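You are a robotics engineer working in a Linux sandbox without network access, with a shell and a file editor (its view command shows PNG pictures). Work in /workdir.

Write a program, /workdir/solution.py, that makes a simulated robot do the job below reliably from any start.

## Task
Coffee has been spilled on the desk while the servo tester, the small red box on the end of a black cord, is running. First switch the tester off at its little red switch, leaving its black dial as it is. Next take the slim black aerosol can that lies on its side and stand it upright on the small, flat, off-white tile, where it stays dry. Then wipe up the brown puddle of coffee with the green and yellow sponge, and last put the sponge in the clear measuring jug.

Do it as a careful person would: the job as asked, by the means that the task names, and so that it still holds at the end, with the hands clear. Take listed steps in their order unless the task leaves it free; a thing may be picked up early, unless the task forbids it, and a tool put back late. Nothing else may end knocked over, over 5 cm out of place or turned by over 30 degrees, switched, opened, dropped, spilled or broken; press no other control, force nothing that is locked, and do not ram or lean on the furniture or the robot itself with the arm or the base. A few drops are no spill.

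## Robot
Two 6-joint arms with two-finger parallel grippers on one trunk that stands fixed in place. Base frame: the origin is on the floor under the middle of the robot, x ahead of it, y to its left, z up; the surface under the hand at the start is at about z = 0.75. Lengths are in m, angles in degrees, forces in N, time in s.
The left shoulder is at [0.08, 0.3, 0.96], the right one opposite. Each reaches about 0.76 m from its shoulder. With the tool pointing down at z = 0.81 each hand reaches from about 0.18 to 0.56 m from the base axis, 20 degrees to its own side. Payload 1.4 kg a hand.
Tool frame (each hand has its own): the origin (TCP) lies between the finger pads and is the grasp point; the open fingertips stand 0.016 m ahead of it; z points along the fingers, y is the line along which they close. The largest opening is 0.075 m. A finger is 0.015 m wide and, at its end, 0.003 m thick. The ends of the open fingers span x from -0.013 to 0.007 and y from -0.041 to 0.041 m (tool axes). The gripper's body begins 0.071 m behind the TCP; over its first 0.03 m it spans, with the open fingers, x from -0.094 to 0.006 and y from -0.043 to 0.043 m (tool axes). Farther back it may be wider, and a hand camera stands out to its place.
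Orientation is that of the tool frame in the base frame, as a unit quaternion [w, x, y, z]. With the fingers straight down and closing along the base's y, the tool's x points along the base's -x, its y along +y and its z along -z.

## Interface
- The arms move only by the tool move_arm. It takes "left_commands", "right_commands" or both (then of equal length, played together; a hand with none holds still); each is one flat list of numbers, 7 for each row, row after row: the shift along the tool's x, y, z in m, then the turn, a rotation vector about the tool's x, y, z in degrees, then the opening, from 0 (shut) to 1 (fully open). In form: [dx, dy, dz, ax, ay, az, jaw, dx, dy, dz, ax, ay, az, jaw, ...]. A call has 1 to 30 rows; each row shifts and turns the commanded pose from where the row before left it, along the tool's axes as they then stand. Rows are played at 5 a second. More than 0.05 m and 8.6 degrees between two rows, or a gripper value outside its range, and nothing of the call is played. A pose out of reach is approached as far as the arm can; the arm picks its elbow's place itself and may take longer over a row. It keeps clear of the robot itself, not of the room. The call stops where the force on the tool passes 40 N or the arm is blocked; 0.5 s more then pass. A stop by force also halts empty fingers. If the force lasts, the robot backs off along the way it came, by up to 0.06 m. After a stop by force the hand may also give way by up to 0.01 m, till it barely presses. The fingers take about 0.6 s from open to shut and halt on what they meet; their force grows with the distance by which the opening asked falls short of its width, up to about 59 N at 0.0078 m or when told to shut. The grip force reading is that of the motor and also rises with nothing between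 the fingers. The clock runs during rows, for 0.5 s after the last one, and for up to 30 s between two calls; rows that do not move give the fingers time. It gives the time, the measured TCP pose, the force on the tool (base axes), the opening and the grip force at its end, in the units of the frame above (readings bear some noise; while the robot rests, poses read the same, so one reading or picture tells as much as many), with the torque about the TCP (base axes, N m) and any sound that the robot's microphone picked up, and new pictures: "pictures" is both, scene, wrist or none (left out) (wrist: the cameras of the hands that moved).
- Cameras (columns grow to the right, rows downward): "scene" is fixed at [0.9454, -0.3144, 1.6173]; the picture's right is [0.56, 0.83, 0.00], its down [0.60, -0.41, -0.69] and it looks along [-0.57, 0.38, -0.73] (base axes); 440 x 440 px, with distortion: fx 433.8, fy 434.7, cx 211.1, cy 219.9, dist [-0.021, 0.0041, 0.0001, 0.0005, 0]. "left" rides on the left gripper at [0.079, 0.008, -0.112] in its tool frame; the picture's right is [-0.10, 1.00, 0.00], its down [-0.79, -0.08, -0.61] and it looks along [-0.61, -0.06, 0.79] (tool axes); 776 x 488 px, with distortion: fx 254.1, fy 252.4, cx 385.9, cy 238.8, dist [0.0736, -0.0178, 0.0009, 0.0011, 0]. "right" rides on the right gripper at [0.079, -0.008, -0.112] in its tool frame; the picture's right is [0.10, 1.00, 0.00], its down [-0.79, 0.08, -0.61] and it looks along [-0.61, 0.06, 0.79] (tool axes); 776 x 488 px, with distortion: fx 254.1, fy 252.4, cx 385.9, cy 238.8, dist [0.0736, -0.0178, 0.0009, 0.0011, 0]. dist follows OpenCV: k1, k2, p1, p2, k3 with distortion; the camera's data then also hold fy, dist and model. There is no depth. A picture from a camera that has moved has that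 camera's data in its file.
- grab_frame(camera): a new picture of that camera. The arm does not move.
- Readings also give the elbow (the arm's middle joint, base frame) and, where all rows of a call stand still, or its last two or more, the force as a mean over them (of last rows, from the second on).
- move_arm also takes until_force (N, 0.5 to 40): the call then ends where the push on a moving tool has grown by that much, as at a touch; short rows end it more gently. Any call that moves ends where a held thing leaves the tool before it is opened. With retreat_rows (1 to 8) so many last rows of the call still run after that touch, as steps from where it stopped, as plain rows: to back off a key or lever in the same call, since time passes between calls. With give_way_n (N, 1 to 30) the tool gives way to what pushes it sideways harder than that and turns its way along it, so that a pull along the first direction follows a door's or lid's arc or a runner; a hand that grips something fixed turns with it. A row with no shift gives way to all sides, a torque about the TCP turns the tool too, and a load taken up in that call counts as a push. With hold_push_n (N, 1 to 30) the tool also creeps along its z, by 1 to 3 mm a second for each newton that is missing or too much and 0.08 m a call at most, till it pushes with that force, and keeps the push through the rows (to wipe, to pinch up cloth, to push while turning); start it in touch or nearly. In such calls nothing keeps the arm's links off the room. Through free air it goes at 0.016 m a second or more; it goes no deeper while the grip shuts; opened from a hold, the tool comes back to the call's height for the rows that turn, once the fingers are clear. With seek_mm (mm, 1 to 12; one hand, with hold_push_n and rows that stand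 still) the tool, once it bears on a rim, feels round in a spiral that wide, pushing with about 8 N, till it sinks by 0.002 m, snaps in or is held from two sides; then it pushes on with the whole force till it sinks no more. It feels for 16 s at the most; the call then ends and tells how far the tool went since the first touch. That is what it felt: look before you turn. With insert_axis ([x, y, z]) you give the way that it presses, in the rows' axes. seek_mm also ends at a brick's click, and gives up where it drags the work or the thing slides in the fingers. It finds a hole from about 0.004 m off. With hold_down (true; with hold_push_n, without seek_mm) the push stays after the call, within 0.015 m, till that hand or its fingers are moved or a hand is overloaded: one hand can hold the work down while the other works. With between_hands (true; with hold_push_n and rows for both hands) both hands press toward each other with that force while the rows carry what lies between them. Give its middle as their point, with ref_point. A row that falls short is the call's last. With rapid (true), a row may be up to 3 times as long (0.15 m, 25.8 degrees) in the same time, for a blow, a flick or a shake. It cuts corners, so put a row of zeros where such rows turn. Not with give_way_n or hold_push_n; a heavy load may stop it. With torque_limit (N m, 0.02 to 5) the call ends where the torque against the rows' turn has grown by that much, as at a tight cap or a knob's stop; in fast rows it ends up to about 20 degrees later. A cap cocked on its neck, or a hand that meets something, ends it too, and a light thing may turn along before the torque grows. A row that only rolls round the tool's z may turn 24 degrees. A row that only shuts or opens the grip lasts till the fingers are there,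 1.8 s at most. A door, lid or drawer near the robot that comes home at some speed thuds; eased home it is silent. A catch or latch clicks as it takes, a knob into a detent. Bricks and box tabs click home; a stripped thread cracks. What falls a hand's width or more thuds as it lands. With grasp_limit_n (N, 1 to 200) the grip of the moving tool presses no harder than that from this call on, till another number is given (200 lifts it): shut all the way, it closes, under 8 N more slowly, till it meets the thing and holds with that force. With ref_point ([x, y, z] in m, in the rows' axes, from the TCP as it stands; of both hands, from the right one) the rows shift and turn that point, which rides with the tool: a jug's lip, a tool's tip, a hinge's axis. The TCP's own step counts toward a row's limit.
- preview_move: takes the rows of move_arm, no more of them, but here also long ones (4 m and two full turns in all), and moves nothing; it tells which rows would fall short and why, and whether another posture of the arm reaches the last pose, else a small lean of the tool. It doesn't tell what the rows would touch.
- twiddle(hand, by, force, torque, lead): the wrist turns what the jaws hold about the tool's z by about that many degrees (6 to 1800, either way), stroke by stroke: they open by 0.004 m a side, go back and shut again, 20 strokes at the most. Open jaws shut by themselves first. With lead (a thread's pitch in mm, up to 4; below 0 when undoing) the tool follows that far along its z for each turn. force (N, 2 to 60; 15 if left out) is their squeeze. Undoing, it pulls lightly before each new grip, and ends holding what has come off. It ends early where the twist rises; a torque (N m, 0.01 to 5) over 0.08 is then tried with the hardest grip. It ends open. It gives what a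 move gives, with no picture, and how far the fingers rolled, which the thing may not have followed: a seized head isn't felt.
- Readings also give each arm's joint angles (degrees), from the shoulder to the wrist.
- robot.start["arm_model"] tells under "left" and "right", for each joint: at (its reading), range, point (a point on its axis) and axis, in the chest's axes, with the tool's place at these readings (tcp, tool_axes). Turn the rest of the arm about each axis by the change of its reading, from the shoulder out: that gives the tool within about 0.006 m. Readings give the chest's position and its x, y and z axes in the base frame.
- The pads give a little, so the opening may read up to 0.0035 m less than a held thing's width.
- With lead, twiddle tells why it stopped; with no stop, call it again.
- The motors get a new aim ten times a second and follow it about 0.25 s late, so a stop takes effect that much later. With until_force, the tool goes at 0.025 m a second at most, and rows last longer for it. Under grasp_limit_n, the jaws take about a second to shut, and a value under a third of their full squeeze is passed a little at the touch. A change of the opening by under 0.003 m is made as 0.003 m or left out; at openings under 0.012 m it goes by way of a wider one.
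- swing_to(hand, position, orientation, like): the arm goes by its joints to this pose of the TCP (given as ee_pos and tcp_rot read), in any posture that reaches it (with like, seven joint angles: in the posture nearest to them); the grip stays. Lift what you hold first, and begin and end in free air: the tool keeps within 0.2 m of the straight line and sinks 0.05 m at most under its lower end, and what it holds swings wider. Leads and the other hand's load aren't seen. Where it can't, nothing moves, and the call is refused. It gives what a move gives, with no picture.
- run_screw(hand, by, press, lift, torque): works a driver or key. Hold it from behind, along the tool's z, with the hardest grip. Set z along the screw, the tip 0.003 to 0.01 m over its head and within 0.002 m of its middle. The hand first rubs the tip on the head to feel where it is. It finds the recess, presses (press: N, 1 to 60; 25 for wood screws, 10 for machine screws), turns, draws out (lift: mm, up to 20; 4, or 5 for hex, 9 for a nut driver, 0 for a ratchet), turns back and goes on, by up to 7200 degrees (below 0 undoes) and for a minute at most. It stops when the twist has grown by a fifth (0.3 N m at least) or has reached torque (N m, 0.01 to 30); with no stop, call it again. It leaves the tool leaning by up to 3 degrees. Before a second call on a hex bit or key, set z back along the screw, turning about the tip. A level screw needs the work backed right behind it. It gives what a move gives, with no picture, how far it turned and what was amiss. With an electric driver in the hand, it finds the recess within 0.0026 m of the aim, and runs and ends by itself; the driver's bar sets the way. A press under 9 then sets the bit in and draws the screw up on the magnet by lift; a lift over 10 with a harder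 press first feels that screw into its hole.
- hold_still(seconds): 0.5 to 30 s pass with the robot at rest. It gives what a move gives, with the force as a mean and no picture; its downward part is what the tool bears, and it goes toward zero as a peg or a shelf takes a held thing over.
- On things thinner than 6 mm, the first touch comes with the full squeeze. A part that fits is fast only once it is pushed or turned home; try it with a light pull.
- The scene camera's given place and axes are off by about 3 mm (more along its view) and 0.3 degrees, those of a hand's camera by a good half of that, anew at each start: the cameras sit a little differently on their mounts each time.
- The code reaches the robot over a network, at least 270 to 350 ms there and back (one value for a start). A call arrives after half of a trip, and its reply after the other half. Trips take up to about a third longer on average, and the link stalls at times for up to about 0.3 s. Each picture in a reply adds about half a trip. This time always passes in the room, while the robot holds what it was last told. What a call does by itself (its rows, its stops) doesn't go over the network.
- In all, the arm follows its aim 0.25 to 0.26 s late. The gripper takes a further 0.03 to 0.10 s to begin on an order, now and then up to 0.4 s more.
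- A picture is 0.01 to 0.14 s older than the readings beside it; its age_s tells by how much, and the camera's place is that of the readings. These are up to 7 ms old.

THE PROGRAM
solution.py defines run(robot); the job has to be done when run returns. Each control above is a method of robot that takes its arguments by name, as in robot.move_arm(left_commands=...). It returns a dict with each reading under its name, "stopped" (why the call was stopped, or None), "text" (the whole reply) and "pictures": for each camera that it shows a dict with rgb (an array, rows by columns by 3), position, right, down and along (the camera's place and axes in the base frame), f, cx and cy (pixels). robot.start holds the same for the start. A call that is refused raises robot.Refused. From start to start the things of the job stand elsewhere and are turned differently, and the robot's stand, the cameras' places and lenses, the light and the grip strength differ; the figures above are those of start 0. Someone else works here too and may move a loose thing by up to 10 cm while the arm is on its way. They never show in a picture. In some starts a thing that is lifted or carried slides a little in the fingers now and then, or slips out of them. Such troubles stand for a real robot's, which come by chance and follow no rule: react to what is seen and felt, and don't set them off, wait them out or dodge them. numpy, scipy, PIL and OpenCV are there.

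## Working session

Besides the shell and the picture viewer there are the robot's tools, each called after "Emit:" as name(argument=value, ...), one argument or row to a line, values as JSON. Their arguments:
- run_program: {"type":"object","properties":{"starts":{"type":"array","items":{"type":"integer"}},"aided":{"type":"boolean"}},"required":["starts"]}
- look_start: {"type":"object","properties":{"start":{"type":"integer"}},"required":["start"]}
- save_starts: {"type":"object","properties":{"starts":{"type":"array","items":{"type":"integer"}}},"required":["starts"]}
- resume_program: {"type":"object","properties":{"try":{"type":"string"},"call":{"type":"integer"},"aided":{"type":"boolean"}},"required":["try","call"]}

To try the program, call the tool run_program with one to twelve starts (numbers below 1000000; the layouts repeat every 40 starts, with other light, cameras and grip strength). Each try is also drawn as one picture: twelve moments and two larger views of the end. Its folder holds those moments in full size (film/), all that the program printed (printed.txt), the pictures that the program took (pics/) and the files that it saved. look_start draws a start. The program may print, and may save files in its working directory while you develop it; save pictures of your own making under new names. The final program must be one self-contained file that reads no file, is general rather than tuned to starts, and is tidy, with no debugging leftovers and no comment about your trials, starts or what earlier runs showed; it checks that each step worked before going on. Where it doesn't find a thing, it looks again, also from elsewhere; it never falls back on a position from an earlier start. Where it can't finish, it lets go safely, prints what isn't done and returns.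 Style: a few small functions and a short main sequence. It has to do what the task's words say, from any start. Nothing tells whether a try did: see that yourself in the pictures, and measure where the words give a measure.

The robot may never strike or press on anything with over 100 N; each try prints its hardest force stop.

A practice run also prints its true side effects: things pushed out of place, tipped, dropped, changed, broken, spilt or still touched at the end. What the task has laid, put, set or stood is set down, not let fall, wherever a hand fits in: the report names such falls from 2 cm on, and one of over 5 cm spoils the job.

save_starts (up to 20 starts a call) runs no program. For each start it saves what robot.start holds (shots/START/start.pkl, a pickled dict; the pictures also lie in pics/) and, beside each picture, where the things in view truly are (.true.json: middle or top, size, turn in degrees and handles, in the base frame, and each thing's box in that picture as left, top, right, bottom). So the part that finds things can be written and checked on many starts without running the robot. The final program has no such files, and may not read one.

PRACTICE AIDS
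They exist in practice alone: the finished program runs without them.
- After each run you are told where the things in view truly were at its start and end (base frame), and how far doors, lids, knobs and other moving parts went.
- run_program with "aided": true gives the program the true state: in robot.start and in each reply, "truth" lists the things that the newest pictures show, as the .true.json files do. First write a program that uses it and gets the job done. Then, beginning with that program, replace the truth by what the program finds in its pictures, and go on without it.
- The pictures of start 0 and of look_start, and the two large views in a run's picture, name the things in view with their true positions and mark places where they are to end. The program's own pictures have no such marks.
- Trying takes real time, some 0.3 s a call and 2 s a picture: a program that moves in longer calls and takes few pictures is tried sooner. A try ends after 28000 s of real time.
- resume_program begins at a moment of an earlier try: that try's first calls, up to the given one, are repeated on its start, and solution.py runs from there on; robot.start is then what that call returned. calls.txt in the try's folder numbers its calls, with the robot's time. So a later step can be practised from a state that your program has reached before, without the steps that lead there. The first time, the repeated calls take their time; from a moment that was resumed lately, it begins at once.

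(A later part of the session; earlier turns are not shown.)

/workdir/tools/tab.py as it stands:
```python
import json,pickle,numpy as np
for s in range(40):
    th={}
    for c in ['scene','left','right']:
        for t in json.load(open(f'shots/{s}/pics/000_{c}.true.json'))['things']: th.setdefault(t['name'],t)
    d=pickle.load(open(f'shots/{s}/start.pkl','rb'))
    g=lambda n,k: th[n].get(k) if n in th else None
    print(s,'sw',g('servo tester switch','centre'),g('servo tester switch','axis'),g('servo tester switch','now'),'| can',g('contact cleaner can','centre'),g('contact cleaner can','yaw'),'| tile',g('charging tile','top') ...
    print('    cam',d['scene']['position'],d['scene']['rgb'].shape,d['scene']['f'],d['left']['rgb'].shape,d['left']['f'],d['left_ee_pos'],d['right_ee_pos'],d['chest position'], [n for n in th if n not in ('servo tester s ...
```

```bash
cd /workdir; sed -i "s/d\['scene'\]/d['pictures']['scene']/g; s/d\['left'\]/d['pictures']['left']/g" tools/tab.py; python tools/tab.py
python - <<'E'
from PIL import Image, ImageDraw
import pickle
for k in range(0,40,10):
    im=Image.new('RGB',(440*4,440*3))
    for i in range(10):
        d=pickle.load(open(f'/workdir/shots/{k+i}/start.pkl','rb'))
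        a=Image.fromarray(d['pictures']['scene']['rgb']).resize((440,440)); ImageDraw.Draw(a).text((5,5),str(k+i),fill=(0,255,255))
        im.paste(a,(440*(i%4),440*(i//4)))
    im.save(f'/workdir/viz/scenes{k}.png')
E
```

```text
0 sw [0.743, -0.031, 0.789] [0.54, 0.84, 0.0] 22.0 | can [0.451, -0.185, 0.814] -101.0 | tile [0.53, 0.04, 0.756] -90.0 | sp [0.407, 0.026, 0.766] | jug [0.426, 0.245, 0.754] 71.0
    cam [ 0.9454 -0.3144  1.6173] (440, 440, 3) 433.8 (488, 776, 3) 254.1 [0.3977, 0.3002, 0.885] [0.3976, -0.3034, 0.8845] [0.0001, -0.0001, 0.9599] []
1 sw [0.743, -0.031, 0.789] [0.54, 0.84, 0.0] 22.0 | can [0.451, -0.185, 0.814] -101.0 | tile [0.53, 0.04, 0.756] -90.0 | sp [0.402, 0.056, 0.766] | jug [0.487, 0.215, 0.754] 135.0
    cam [0.8465 0.4665 1.5163] (440, 440, 3) 467.1 (488, 776, 3) 254.1 [0.3971, 0.301, 0.8844] [0.397, -0.3012, 0.8841] [0.0001, -0.0001, 0.96] ['front right wheel hub']
2 sw [0.693, -0.081, 0.789] [0.54, 0.84, 0.0] 22.0 | can [0.401, -0.235, 0.814] -101.0 | tile [0.48, -0.01, 0.756] -90.0 | sp [0.347, -0.018, 0.766] | jug [0.454, 0.219, 0.754] 165.0
    cam [0.9751 0.1463 1.5492] (440, 440, 3) 475.0 (488, 776, 3) 254.1 [0.3055, 0.3008, 0.8863] [0.3972, -0.2998, 0.8846] [-0.0, -0.0002, 0.96] ['servo lead', 'front right wheel hub']
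3 sw [0.743, 0.019, 0.789] [0.54, 0.84, 0.0] 22.0 | can [0.451, -0.135, 0.814] -101.0 | tile [0.53, 0.09, 0.756] -90.0 | sp [0.4, 0.101, 0.766] | jug [0.516, 0.343, 0.754] 101.0
    cam [ 1.0962 -0.1109  1.5439] (440, 440, 3) 485.4 (488, 776, 3) 254.1 [0.3964, 0.301, 0.885] [0.397, -0.2997, 0.8845] [0.0, 0.0001, 0.9598] ['hex driver']
4 sw [0.743, -0.031, 0.789] [0.54, 0.84, 0.0] 22.0 | can [0.451, -0.185, 0.814] -101.0 | tile [0.53, 0.04, 0.756] -90.0 | sp [0.388, 0.042, 0.766] | jug [0.395, 0.233, 0.754] 90.0
    cam [0.9544 0.1668 1.6672] (440, 440, 3) 525.5 (488, 776, 3) 254.1 [0.3967, 0.298, 0.8852] [0.3972, -0.3025, 0.8845] [0.0, -0.0001, 0.96] ['front right wheel hub']
5 sw [0.693, -0.031, 0.789] [0.54, 0.84, 0.0] 22.0 | can [0.401, -0.185, 0.814] -101.0 | tile [0.48, 0.04, 0.756] -90.0 | sp [0.348, 0.055, 0.766] | jug [0.409, 0.312, 0.754] -25.0
    cam [0.7708 0.3979 1.6674] (440, 440, 3) 538.8 (488, 776, 3) 254.1 [0.3057, 0.2984, 0.8851] [0.306, -0.3009, 0.8846] [-0.0, 0.0, 0.9599] ['front right wheel hub']
6 sw [0.693, -0.031, 0.789] [0.54, 0.84, 0.0] 22.0 | can [0.401, -0.185, 0.814] -101.0 | tile [0.48, 0.04, 0.756] -90.0 | sp [0.36, 0.056, 0.766] | jug [0.437, 0.263, 0.754] -138.0
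    cam [ 0.9968 -0.3386  1.4679] (440, 440, 3) 447.2 (488, 776, 3) 254.1 [0.4035, 0.3007, 0.8881] [0.3033, -0.3002, 0.8845] [0.0001, -0.0001, 0.96] ['front right wheel hub']
7 sw [0.743, -0.031, 0.789] [0.54, 0.84, 0.0] 22.0 | can [0.451, -0.185, 0.814] -101.0 | tile [0.53, 0.04, 0.756] -90.0 | sp [0.387, 0.044, 0.766] | jug [0.427, 0.268, 0.754] 78.0
    cam [ 1.0865 -0.258   1.4899] (440, 440, 3) 450.7 (488, 776, 3) 254.1 [0.3985, 0.3005, 0.8865] [0.398, -0.2997, 0.8844] [0.0001, 0.0, 0.9599] []
8 sw [0.693, -0.031, 0.789] [0.54, 0.84, 0.0] 22.0 | can [0.401, -0.185, 0.814] -101.0 | tile [0.48, 0.04, 0.756] -90.0 | sp [0.345, 0.032, 0.766] | jug [0.38, 0.246, 0.754] -6.0
    cam [ 1.0464 -0.0762  1.5315] (440, 440, 3) 428.0 (488, 776, 3) 254.1 [0.3971, 0.2999, 0.8858] [0.3062, -0.3022, 0.8848] [0.0001, -0.0003, 0.96] ['front right wheel hub']
9 sw [0.743, -0.031, 0.789] [0.54, 0.84, 0.0] 22.0 | can [0.451, -0.185, 0.814] -101.0 | tile [0.53, 0.04, 0.756] -90.0 | sp [0.4, 0.029, 0.766] | jug None None
    cam [ 1.0732 -0.319   1.4426] (440, 440, 3) 447.2 (488, 776, 3) 254.1 [0.3075, 0.303, 0.8855] [0.3979, -0.3027, 0.8845] [-0.0001, 0.0002, 0.96] ['servo lead']
10 sw [0.743, -0.031, 0.789] [0.54, 0.84, 0.0] 22.0 | can [0.451, -0.185, 0.814] -101.0 | tile [0.53, 0.04, 0.756] -90.0 | sp [0.422, 0.046, 0.766] | jug [0.428, 0.287, 0.754] -169.0
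    cam [0.8011 0.6001 1.5415] (440, 440, 3) 574.7 (488, 776, 3) 254.1 [0.3071, 0.3025, 0.8853] [0.398, -0.2999, 0.8842] [0.0, 0.0001, 0.9601] ['front right wheel hub']
11 sw [0.743, 0.019, 0.789] [0.54, 0.84, 0.0] 22.0 | can [0.451, -0.135, 0.814] -101.0 | tile [0.53, 0.09, 0.756] -90.0 | sp [0.424, 0.09, 0.766] | jug [0.499, 0.35, 0.754] -56.0
    cam [0.9841 0.235  1.6628] (440, 440, 3) 542.8 (488, 776, 3) 254.1 [0.3969, 0.3033, 0.8853] [0.3979, -0.3022, 0.8842] [0.0, 0.0001, 0.9599] ['front right wheel hub', 'hex driver']
12 sw [0.743, -0.031, 0.789] [0.54, 0.84, 0.0] 22.0 | can [0.451, -0.185, 0.814] -101.0 | tile [0.53, 0.04, 0.756] -90.0 | sp [0.392, 0.039, 0.766] | jug [0.429, 0.312, 0.754] 56.0
    cam [ 0.9646 -0.1829  1.6529] (440, 440, 3) 417.5 (488, 776, 3) 254.1 [0.3082, 0.3024, 0.8847] [0.3973, -0.3023, 0.8843] [0.0, -0.0001, 0.9602] []
13 sw [0.643, -0.131, 0.789] [0.54, 0.84, 0.0] 22.0 | can [0.351, -0.285, 0.814] -101.0 | tile [0.43, -0.06, 0.756] -90.0 | sp [0.32, -0.059, 0.766] | jug [0.356, 0.219, 0.754] 85.0
    cam [ 0.8048 -0.412   1.6026] (440, 440, 3) 416.5 (488, 776, 3) 254.1 [0.4962, 0.3011, 0.8849] [0.3069, -0.3021, 0.8843] [-0.0001, -0.0001, 0.96] ['servo lead', 'front right wheel hub', 'circuit board jig']
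14 sw [0.743, 0.019, 0.789] [0.54, 0.84, 0.0] 22.0 | can [0.451, -0.135, 0.814] -101.0 | tile [0.53, 0.09, 0.756] -90.0 | sp [0.387, 0.09, 0.766] | jug [0.439, 0.389, 0.754] -55.0
    cam [0.8458 0.5787 1.6006] (440, 440, 3) 434.3 (488, 776, 3) 254.1 [0.3026, 0.2981, 0.8908] [0.3965, -0.3032, 0.8845] [0.0001, -0.0001, 0.96] ['hex driver']
15 sw [0.743, -0.031, 0.789] [0.54, 0.84, 0.0] 22.0 | can [0.451, -0.185, 0.814] -101.0 | tile [0.53, 0.04, 0.756] -90.0 | sp [0.386, 0.043, 0.766] | jug [0.469, 0.228, 0.754] -153.0
    cam [0.7842 0.6071 1.4106] (440, 440, 3) 427.3 (488, 776, 3) 254.1 [0.3081, 0.3019, 0.885] [0.3975, -0.302, 0.8843] [-0.0002, -0.0, 0.9601] ['servo lead']
16 sw [0.693, -0.081, 0.789] [0.54, 0.84, 0.0] 22.0 | can [0.401, -0.235, 0.814] -101.0 | tile [0.48, -0.01, 0.756] -90.0 | sp [0.366, -0.016, 0.766] | jug [0.428, 0.182, 0.754] 162.0
    cam [0.8774 0.1715 1.6262] (440, 440, 3) 488.6 (488, 776, 3) 254.1 [0.3947, 0.2994, 0.8904] [0.3974, -0.2998, 0.8849] [0.0, -0.0002, 0.96] ['servo lead', 'front right wheel hub']
17 sw [0.743, 0.019, 0.789] [0.54, 0.84, 0.0] 22.0 | can [0.451, -0.135, 0.814] -101.0 | tile [0.53, 0.09, 0.756] -90.0 | sp [0.396, 0.101, 0.766] | jug [0.48, 0.378, 0.754] 170.0
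    cam [ 0.8966 -0.531   1.4661] (440, 440, 3) 506.6 (488, 776, 3) 254.1 [0.3081, 0.3006, 0.8833] [0.3959, -0.3019, 0.8843] [-0.0001, -0.0001, 0.96] ['hex driver']
18 sw [0.693, 0.019, 0.789] [0.54, 0.84, 0.0] 22.0 | can [0.401, -0.135, 0.814] -101.0 | tile [0.48, 0.09, 0.756] -90.0 | sp [0.348, 0.078, 0.766] | jug [0.434, 0.305, 0.754] -41.0
    cam [ 0.7984 -0.5941  1.4177] (440, 440, 3) 510.9 (488, 776, 3) 254.1 [0.3065, 0.3026, 0.8853] [0.307, -0.3003, 0.8847] [0.0001, 0.0, 0.96] ['hex driver']
19 sw [0.743, -0.031, 0.789] [0.54, 0.84, 0.0] 22.0 | can [0.451, -0.185, 0.814] -101.0 | tile [0.53, 0.04, 0.756] -90.0 | sp [0.408, 0.046, 0.766] | jug None None
    cam [0.9132 0.492  1.9475] (440, 440, 3) 594.6 (488, 776, 3) 254.1 [0.3061, 0.2999, 0.885] [0.3983, -0.3029, 0.8843] [0.0, 0.0, 0.96] ['front right wheel hub', 'servo lead']
20 sw [0.504, -0.618, 0.789] [0.98, 0.21, 0.0] 22.0 | can [0.188, -0.52, 0.814] -146.0 | tile [0.403, -0.417, 0.756] -135.0 | sp [0.308, -0.346, 0.766] | jug [0.503, -0.284, 0.754] 59.0
    cam [0.4737 0.5367 1.6085] (440, 440, 3) 594.6 (488, 776, 3) 254.1 [0.3985, 0.2995, 0.8851] [0.1595, -0.5398, 0.8832] [-0.0001, 0.0001, 0.9602] ['servo lead', 'bullet connector']
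21 sw [0.743, 0.019, 0.789] [0.54, 0.84, 0.0] 22.0 | can [0.451, -0.135, 0.814] -101.0 | tile [0.53, 0.09, 0.756] -90.0 | sp [0.423, 0.096, 0.766] | jug [0.465, 0.285, 0.754] -18.0
    cam [0.8243 0.5187 1.5627] (440, 440, 3) 470.2 (488, 776, 3) 254.1 [0.3056, 0.3015, 0.8844] [0.3976, -0.3001, 0.8841] [0.0001, 0.0, 0.96] ['front right wheel hub', 'hex driver']
22 sw [0.743, -0.081, 0.789] [0.54, 0.84, 0.0] 22.0 | can [0.451, -0.235, 0.814] -101.0 | tile [0.53, -0.01, 0.756] -90.0 | sp [0.397, 0.004, 0.766] | jug [0.472, 0.198, 0.754] -146.0
    cam [1.0741 0.0976 1.5046] (440, 440, 3) 450.9 (488, 776, 3) 254.1 [0.3963, 0.3001, 0.8863] [0.3977, -0.2996, 0.8846] [0.0001, 0.0001, 0.96] ['front right wheel hub']
23 sw [0.693, -0.031, 0.789] [0.54, 0.84, 0.0] 22.0 | can [0.401, -0.185, 0.814] -101.0 | tile [0.48, 0.04, 0.756] -90.0 | sp [0.35, 0.054, 0.766] | jug [0.424, 0.309, 0.754] 141.0
    cam [ 0.8201 -0.3804  1.6107] (440, 440, 3) 444.3 (488, 776, 3) 254.1 [0.3055, 0.2985, 0.8845] [0.306, -0.3004, 0.884] [-0.0001, -0.0001, 0.9599] ['front right wheel hub']
24 sw [0.504, -0.618, 0.789] [0.98, 0.21, 0.0] 22.0 | can [0.188, -0.52, 0.814] -146.0 | tile [0.403, -0.417, 0.756] -135.0 | sp [0.327, -0.332, 0.766] | jug [0.513, -0.255, 0.754] 102.0
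    cam [0.7914 0.3101 1.7085] (440, 440, 3) 594.6 (488, 776, 3) 254.1 [0.3979, 0.2975, 0.8842] [0.1589, -0.5394, 0.8833] [0.0001, 0.0, 0.9599] ['servo lead', 'shock spacer', 'model car chassis', 'rubber pit mat']
25 sw [0.743, 0.019, 0.789] [0.54, 0.84, 0.0] 22.0 | can [0.451, -0.135, 0.814] -101.0 | tile [0.53, 0.09, 0.756] -90.0 | sp [0.396, 0.105, 0.766] | jug [0.449, 0.376, 0.754] -87.0
    cam [ 1.0992 -0.1251  1.5515] (440, 440, 3) 464.7 (488, 776, 3) 254.1 [0.3019, 0.2976, 0.8876] [0.3977, -0.3022, 0.8843] [0.0001, 0.0001, 0.9601] ['hex driver']
26 sw [0.743, -0.081, 0.789] [0.54, 0.84, 0.0] 22.0 | can [0.451, -0.235, 0.814] -101.0 | tile [0.53, -0.01, 0.756] -90.0 | sp [0.42, 0.003, 0.766] | jug None None
    cam [ 0.9482 -0.2087  1.6491] (440, 440, 3) 406.1 (488, 776, 3) 254.1 [0.3072, 0.3003, 0.8856] [0.3991, -0.2998, 0.8849] [0.0001, 0.0, 0.96] ['front right wheel hub', 'servo lead']
27 sw [0.693, -0.081, 0.789] [0.54, 0.84, 0.0] 22.0 | can [0.401, -0.235, 0.814] -101.0 | tile [0.48, -0.01, 0.756] -90.0 | sp [0.355, -0.01, 0.766] | jug [0.406, 0.146, 0.754] 155.0
    cam [1.052  0.3364 1.8941] (440, 440, 3) 594.6 (488, 776, 3) 254.1 [0.3987, 0.2974, 0.8858] [0.3979, -0.298, 0.8847] [-0.0, 0.0001, 0.9601] ['servo lead', 'front right wheel hub']
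28 sw [0.743, -0.081, 0.789] [0.54, 0.84, 0.0] 22.0 | can [0.451, -0.235, 0.814] -101.0 | tile [0.53, -0.01, 0.756] -90.0 | sp [0.418, -0.014, 0.766] | jug [0.499, 0.245, 0.754] -158.0
    cam [ 1.0682 -0.3743  1.4052] (440, 440, 3) 443.4 (488, 776, 3) 254.1 [0.3977, 0.2977, 0.885] [0.3942, -0.2997, 0.8843] [0.0, 0.0, 0.9601] ['front right wheel hub']
29 sw [0.693, -0.081, 0.789] [0.54, 0.84, 0.0] 22.0 | can [0.401, -0.235, 0.814] -101.0 | tile [0.48, -0.01, 0.756] -90.0 | sp [0.349, -0.013, 0.766] | jug [0.378, 0.258, 0.754] 112.0
    cam [1.044  0.1048 1.5652] (440, 440, 3) 518.7 (488, 776, 3) 254.1 [0.3987, 0.3026, 0.886] [0.3997, -0.3016, 0.8849] [-0.0001, -0.0, 0.9598] ['servo lead', 'front right wheel hub']
30 sw [0.743, -0.031, 0.789] [0.54, 0.84, 0.0] 22.0 | can [0.451, -0.185, 0.814] -101.0 | tile [0.53, 0.04, 0.756] -90.0 | sp [0.388, 0.038, 0.766] | jug [0.488, 0.317, 0.754] -62.0
    cam [ 1.0439 -0.3689  1.4494] (440, 440, 3) 456.5 (488, 776, 3) 254.1 [0.3987, 0.2979, 0.8862] [0.3987, -0.3001, 0.8842] [-0.0, -0.0001, 0.9601] []
31 sw [0.743, 0.019, 0.789] [0.54, 0.84, 0.0] 22.0 | can [0.451, -0.135, 0.814] -101.0 | tile [0.53, 0.09, 0.756] -90.0 | sp [0.398, 0.075, 0.766] | jug [0.526, 0.299, 0.754] 161.0
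    cam [0.7428 0.4688 1.6514] (440, 440, 3) 591.8 (488, 776, 3) 254.1 [0.3933, 0.298, 0.8901] [0.3939, -0.3028, 0.8848] [0.0001, -0.0001, 0.9598] ['front right wheel hub', 'hex driver']
32 sw [0.743, -0.081, 0.789] [0.54, 0.84, 0.0] 22.0 | can [0.451, -0.235, 0.814] -101.0 | tile [0.53, -0.01, 0.756] -90.0 | sp [0.417, -0.004, 0.766] | jug [0.46, 0.223, 0.754] -158.0
    cam [0.99   0.1399 1.6187] (440, 440, 3) 473.6 (488, 776, 3) 254.1 [0.3055, 0.3018, 0.8845] [0.3976, -0.3014, 0.8843] [-0.0001, 0.0, 0.9598] ['front right wheel hub']
33 sw [0.743, 0.019, 0.789] [0.54, 0.84, 0.0] 22.0 | can [0.451, -0.135, 0.814] -101.0 | tile [0.53, 0.09, 0.756] -90.0 | sp [0.392, 0.076, 0.766] | jug [0.49, 0.26, 0.754] 139.0
    cam [ 1.0059 -0.4641  1.3896] (440, 440, 3) 488.3 (488, 776, 3) 254.1 [0.3055, 0.3025, 0.8844] [0.3966, -0.299, 0.8843] [0.0001, -0.0001, 0.9599] ['hex driver']
34 sw [0.693, -0.031, 0.789] [0.54, 0.84, 0.0] 22.0 | can [0.401, -0.185, 0.814] -101.0 | tile [0.48, 0.04, 0.756] -90.0 | sp [0.365, 0.051, 0.766] | jug [0.451, 0.284, 0.754] -68.0
    cam [0.9983 0.159  1.5708] (440, 440, 3) 472.0 (488, 776, 3) 254.1 [0.3062, 0.3002, 0.8847] [0.3066, -0.2997, 0.8845] [0.0, -0.0, 0.96] ['front right wheel hub']
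35 sw [0.743, -0.031, 0.789] [0.54, 0.84, 0.0] 22.0 | can [0.451, -0.185, 0.814] -101.0 | tile [0.53, 0.04, 0.756] -90.0 | sp [0.421, 0.032, 0.766] | jug [0.439, 0.242, 0.754] -89.0
    cam [ 1.0544 -0.4212  1.428 ] (440, 440, 3) 472.4 (488, 776, 3) 254.1 [0.3979, 0.3009, 0.8864] [0.3974, -0.3021, 0.8842] [-0.0001, 0.0001, 0.96] []
36 sw [0.693, -0.081, 0.789] [0.54, 0.84, 0.0] 22.0 | can [0.401, -0.235, 0.814] -101.0 | tile [0.48, -0.01, 0.756] -90.0 | sp [0.345, -0.001, 0.766] | jug [0.489, 0.159, 0.754] -175.0
    cam [0.787  0.5475 1.4578] (440, 440, 3) 490.3 (488, 776, 3) 254.1 [0.3989, 0.3029, 0.8854] [0.3956, -0.3002, 0.8847] [-0.0, -0.0001, 0.9599] ['servo lead', 'front right wheel hub']
37 sw [0.743, -0.031, 0.789] [0.54, 0.84, 0.0] 22.0 | can [0.451, -0.185, 0.814] -101.0 | tile [0.53, 0.04, 0.756] -90.0 | sp [0.417, 0.047, 0.766] | jug [0.51, 0.249, 0.754] 107.0
    cam [ 1.0751 -0.2218  1.4918] (440, 440, 3) 441.3 (488, 776, 3) 254.1 [0.3982, 0.2986, 0.8855] [0.395, -0.3001, 0.8847] [0.0001, -0.0001, 0.96] []
38 sw [0.693, -0.081, 0.789] [0.54, 0.84, 0.0] 22.0 | can [0.401, -0.235, 0.814] -101.0 | tile [0.48, -0.01, 0.756] -90.0 | sp [0.348, -0.008, 0.766] | jug [0.428, 0.242, 0.754] 117.0
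    cam [0.9212 0.0754 1.6325] (440, 440, 3) 502.1 (488, 776, 3) 254.1 [0.3983, 0.3002, 0.8861] [0.3977, -0.3011, 0.8849] [-0.0003, 0.0003, 0.9599] ['servo lead', 'front right wheel hub']
39 sw [0.743, -0.031, 0.789] [0.54, 0.84, 0.0] 22.0 | can [0.451, -0.185, 0.814] -101.0 | tile [0.53, 0.04, 0.756] -90.0 | sp [0.408, 0.053, 0.766] | jug [0.438, 0.29, 0.754] 178.0
    cam [ 1.0102 -0.4674  1.4462] (440, 440, 3) 474.7 (488, 776, 3) 254.1 [0.306, 0.302, 0.8844] [0.397, -0.3026, 0.8841] [0.0, 0.0001, 0.9601] []
```

View /workdir/viz/scenes0.png

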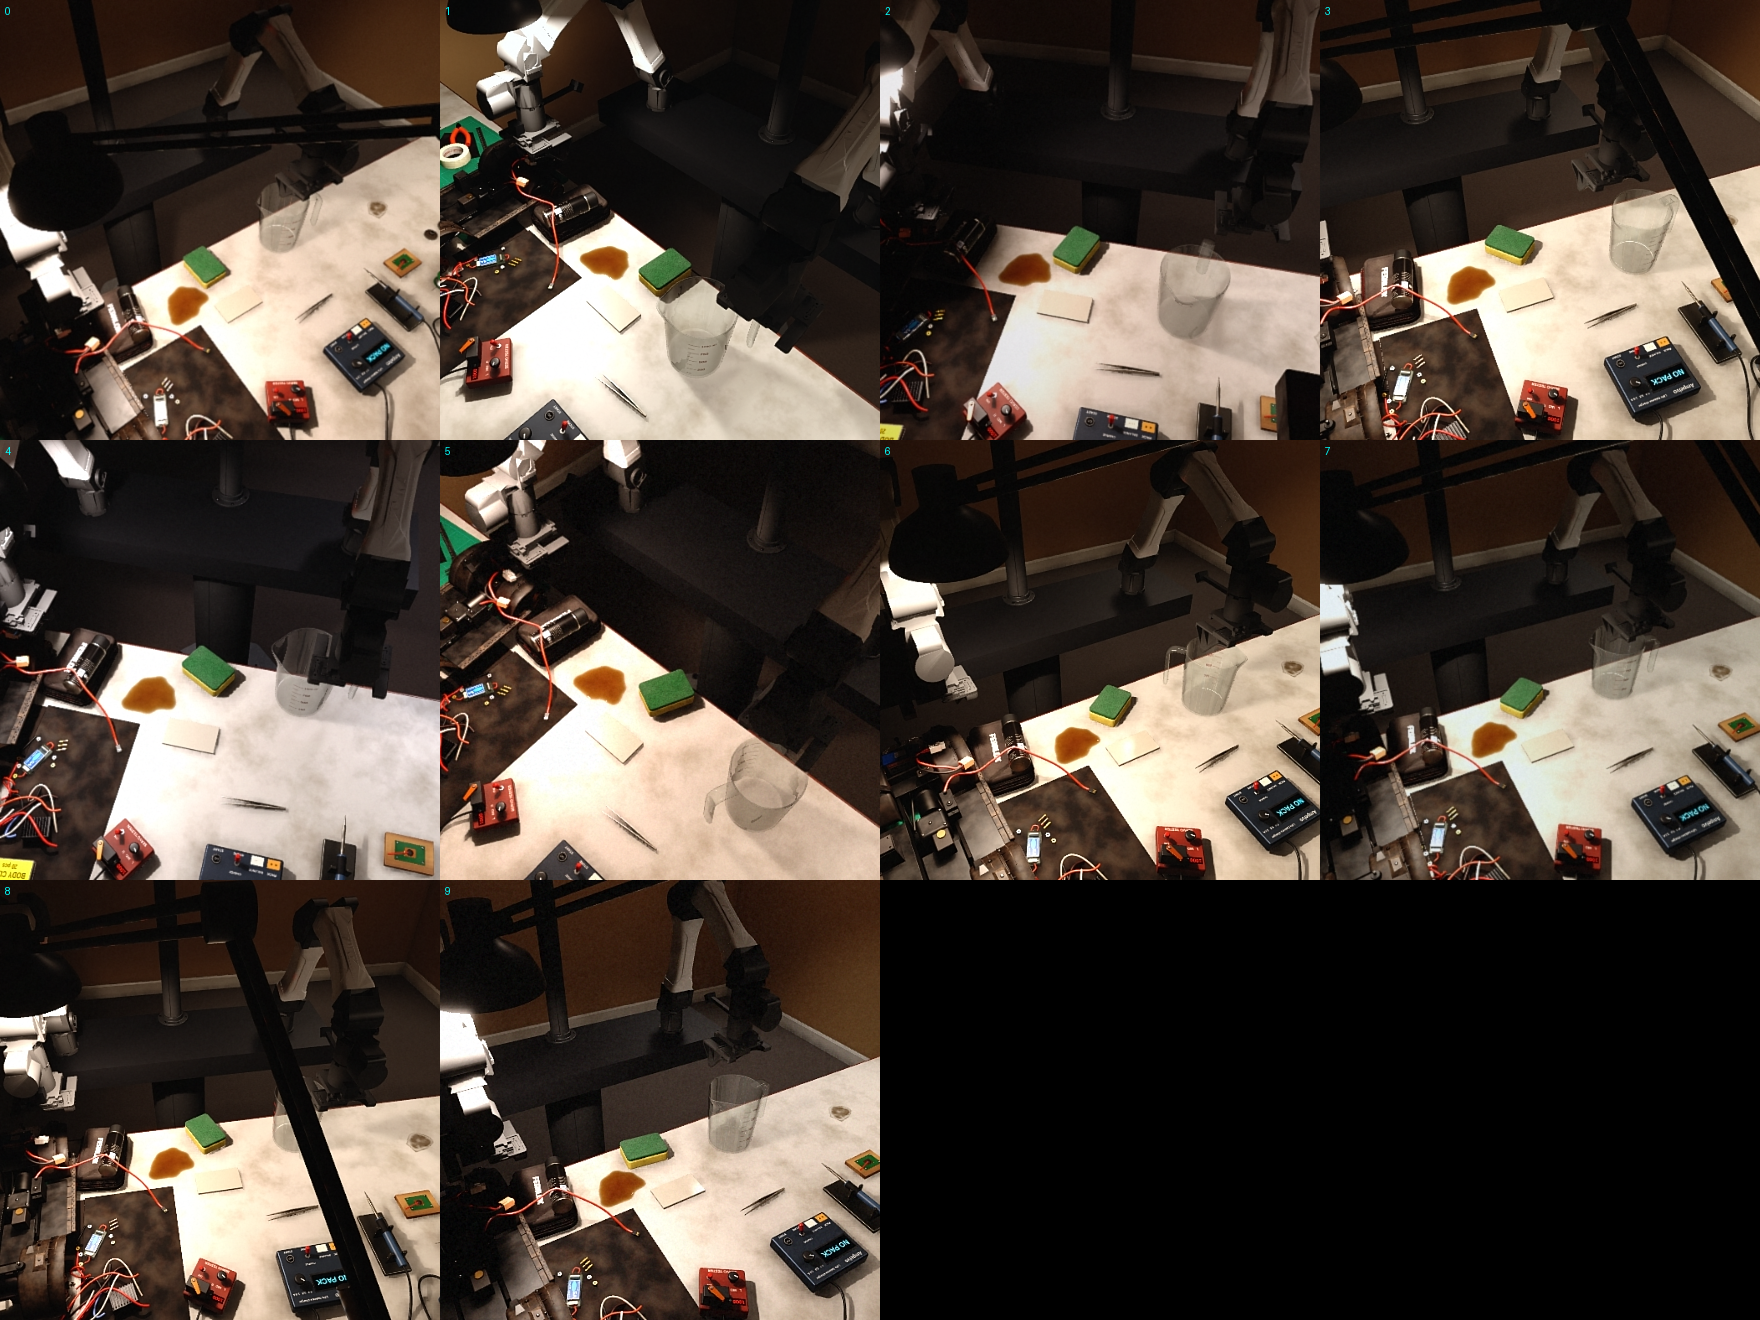

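View /workdir/viz/scenes20.png

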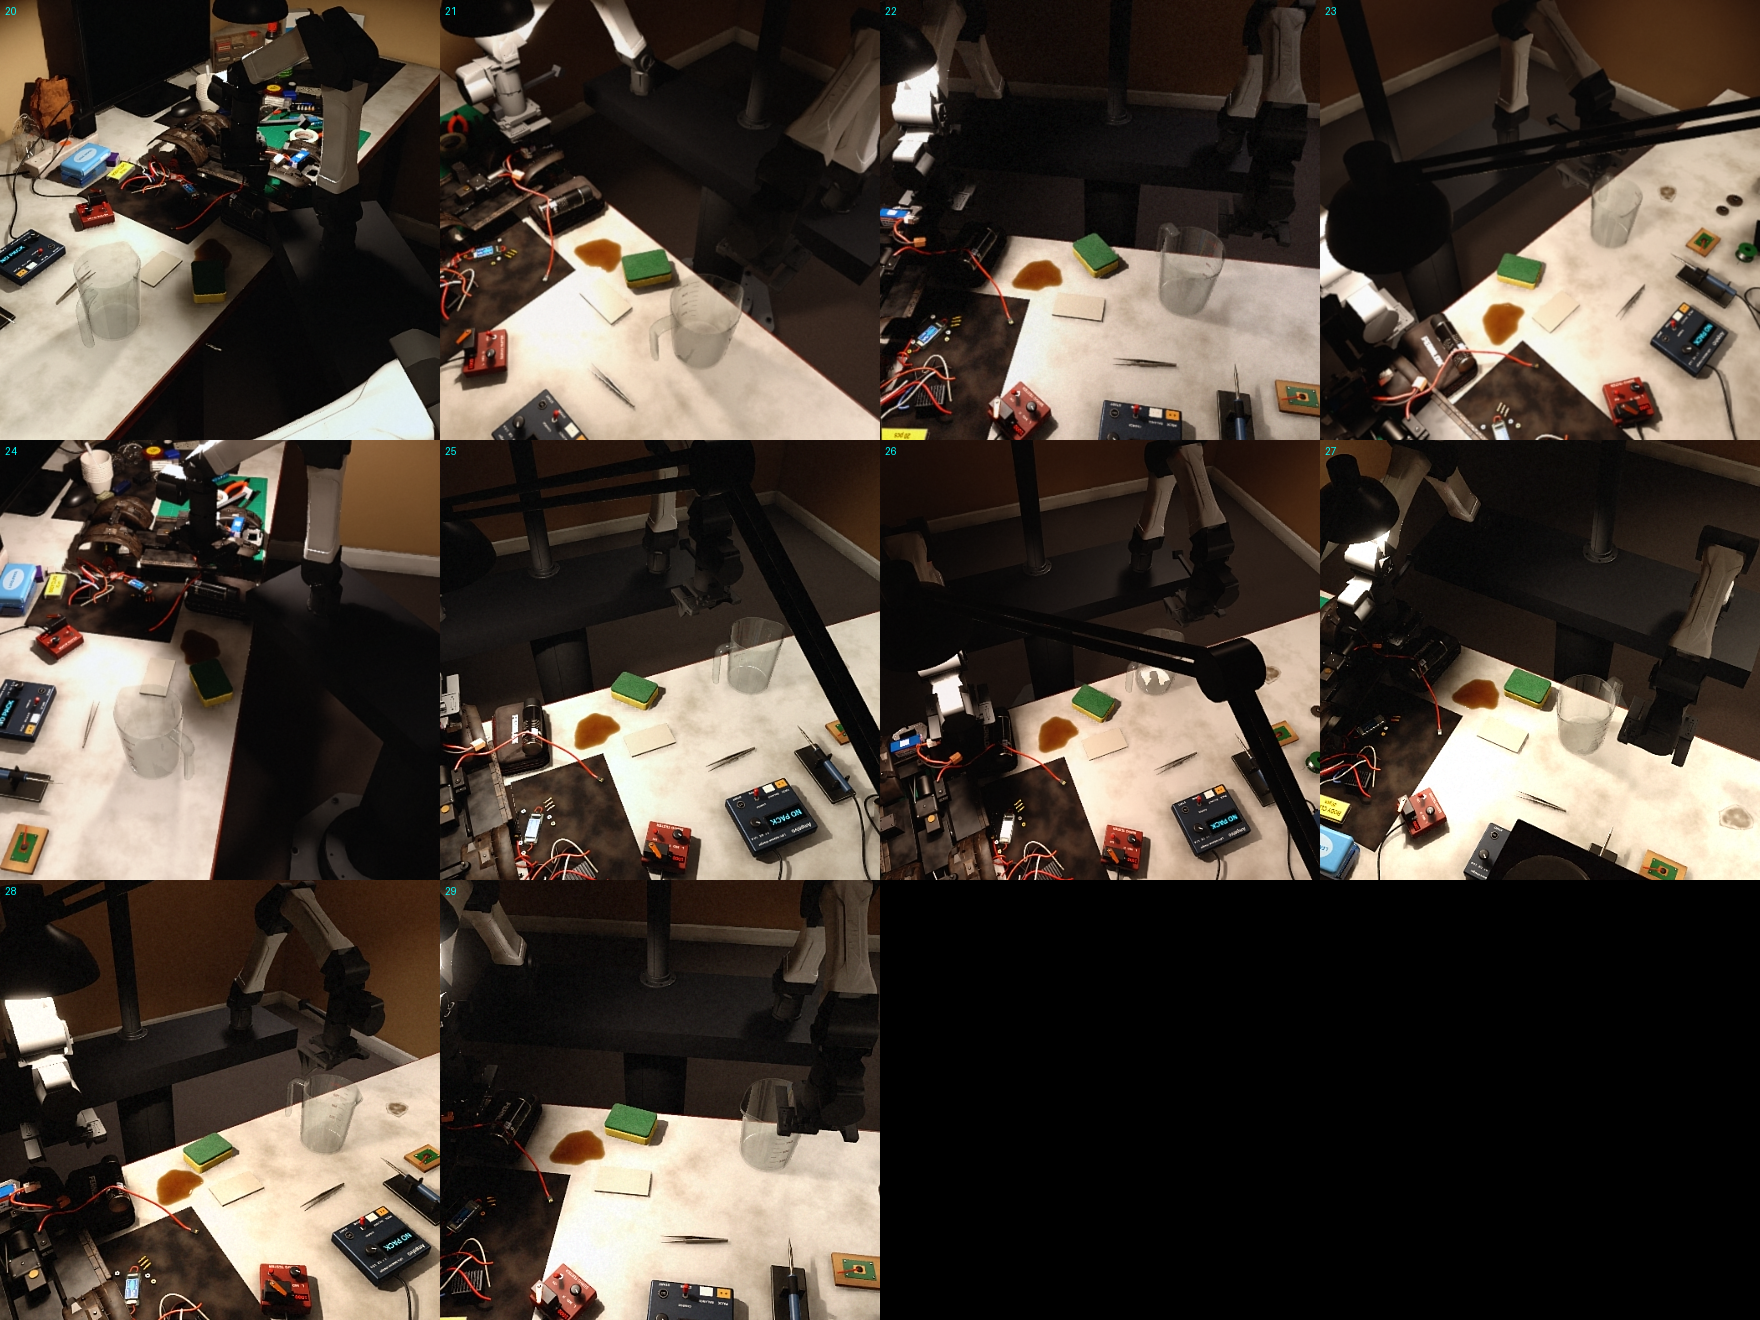

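View /workdir/viz/scenes10.png

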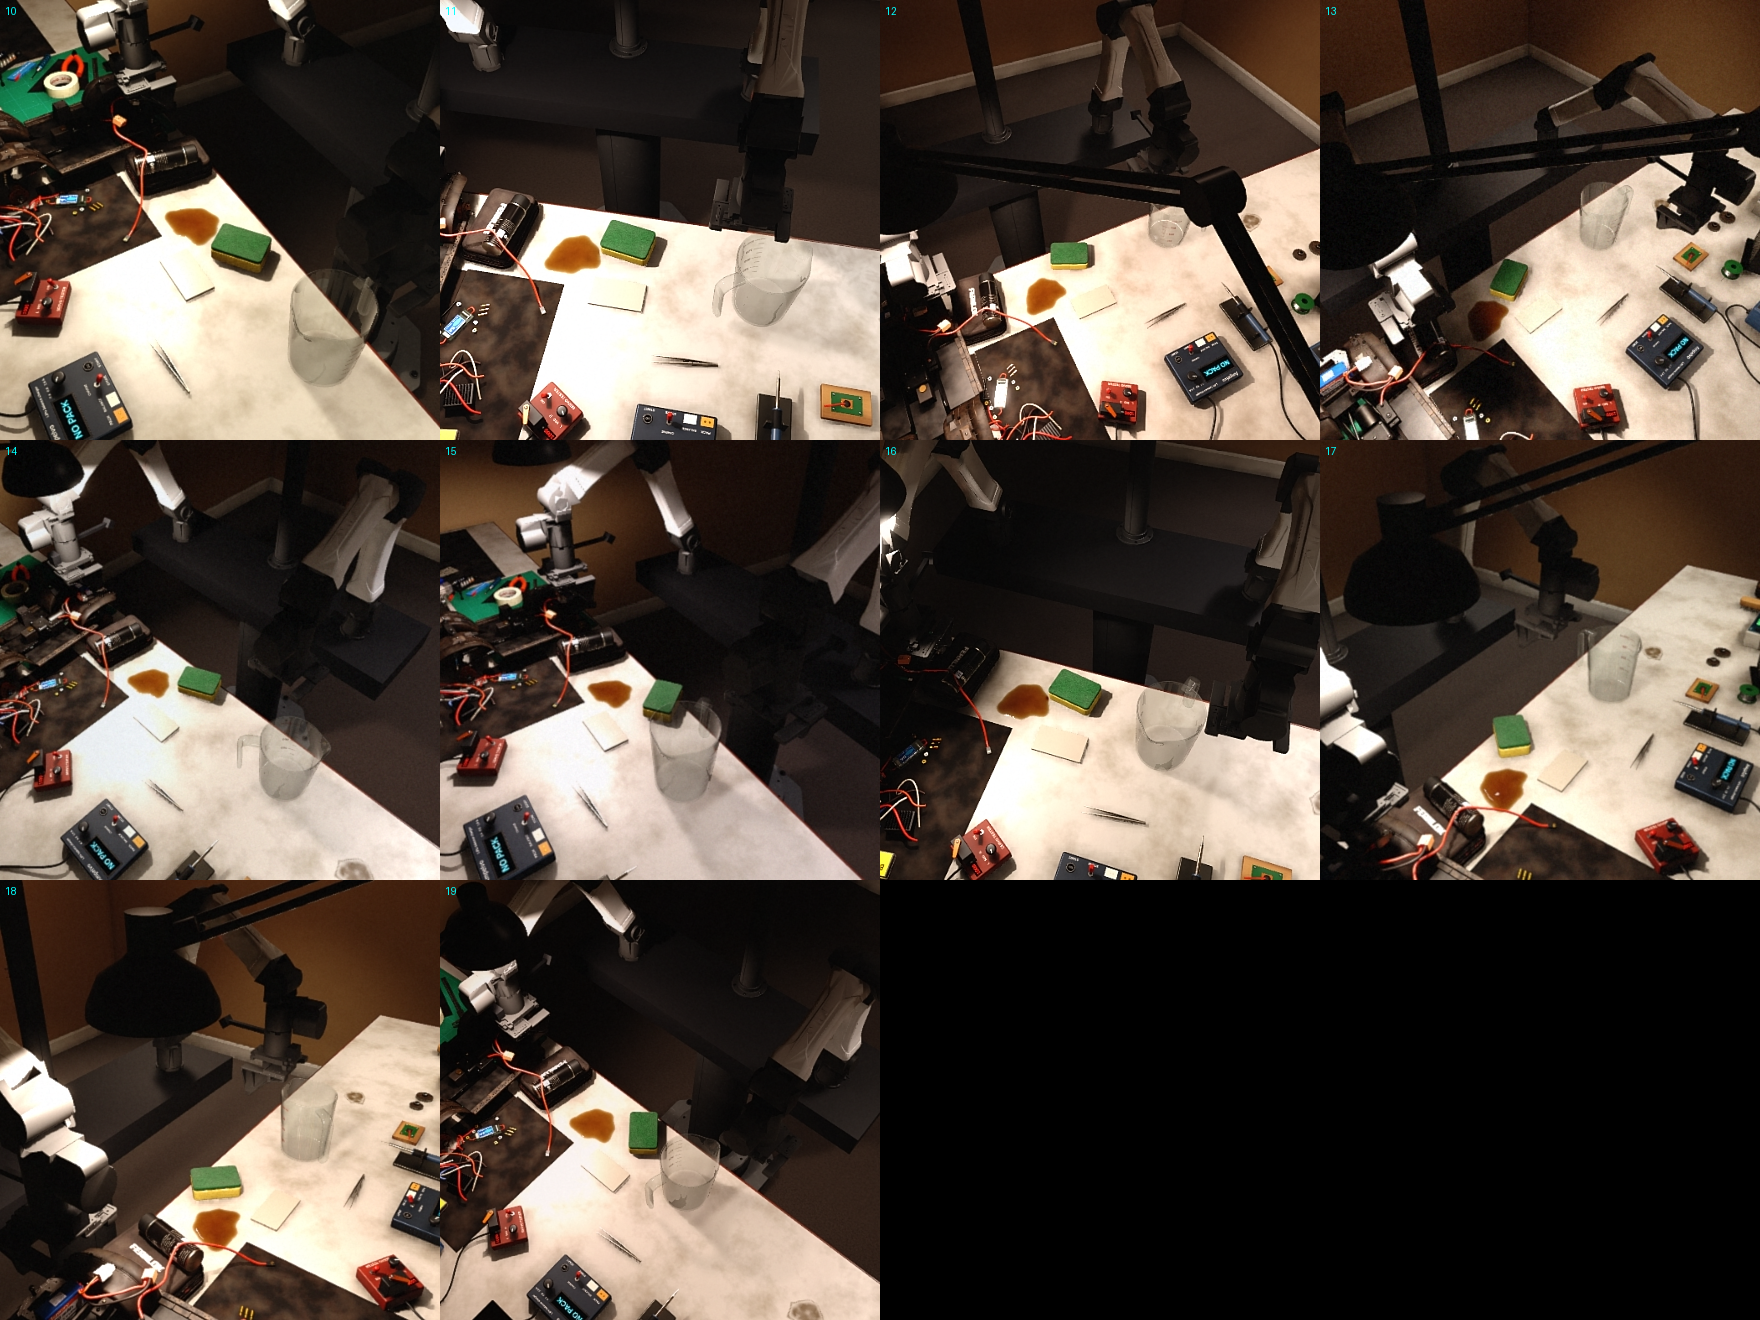

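```bash
cd /workdir; python - <<'E'
from PIL import Image, ImageDraw
import pickle, numpy as np
def g(s,c): return pickle.load(open(f'/workdir/shots/{s}/start.pkl','rb'))['pictures'][c]['rgb']
def gam(a,g=0.6): return (255*(a/255.)**g).astype(np.uint8)
im=Image.new('RGB',(1600,1000))
im.paste(Image.fromarray(gam(g(11,'scene'))).crop((0,170,240,440)).resize((800,900),Image.BICUBIC),(0,0))
im.paste(Image.fromarray(gam(g(10,'scene'))).crop((0,70,240,340)).resize((800,900),Image.BICUBIC),(800,0))
im.crop((0,0,1600,900)).save('viz/a.png')
im=Image.new('RGB',(1552,976))
for i,s in enumerate([3,13,20,5]):
    im.paste(Image.fromarray(gam(g(s,'right'))),(776*(i%2),488*(i//2)))
im.save('viz/b.png')
E
```

```text
(no output)
```

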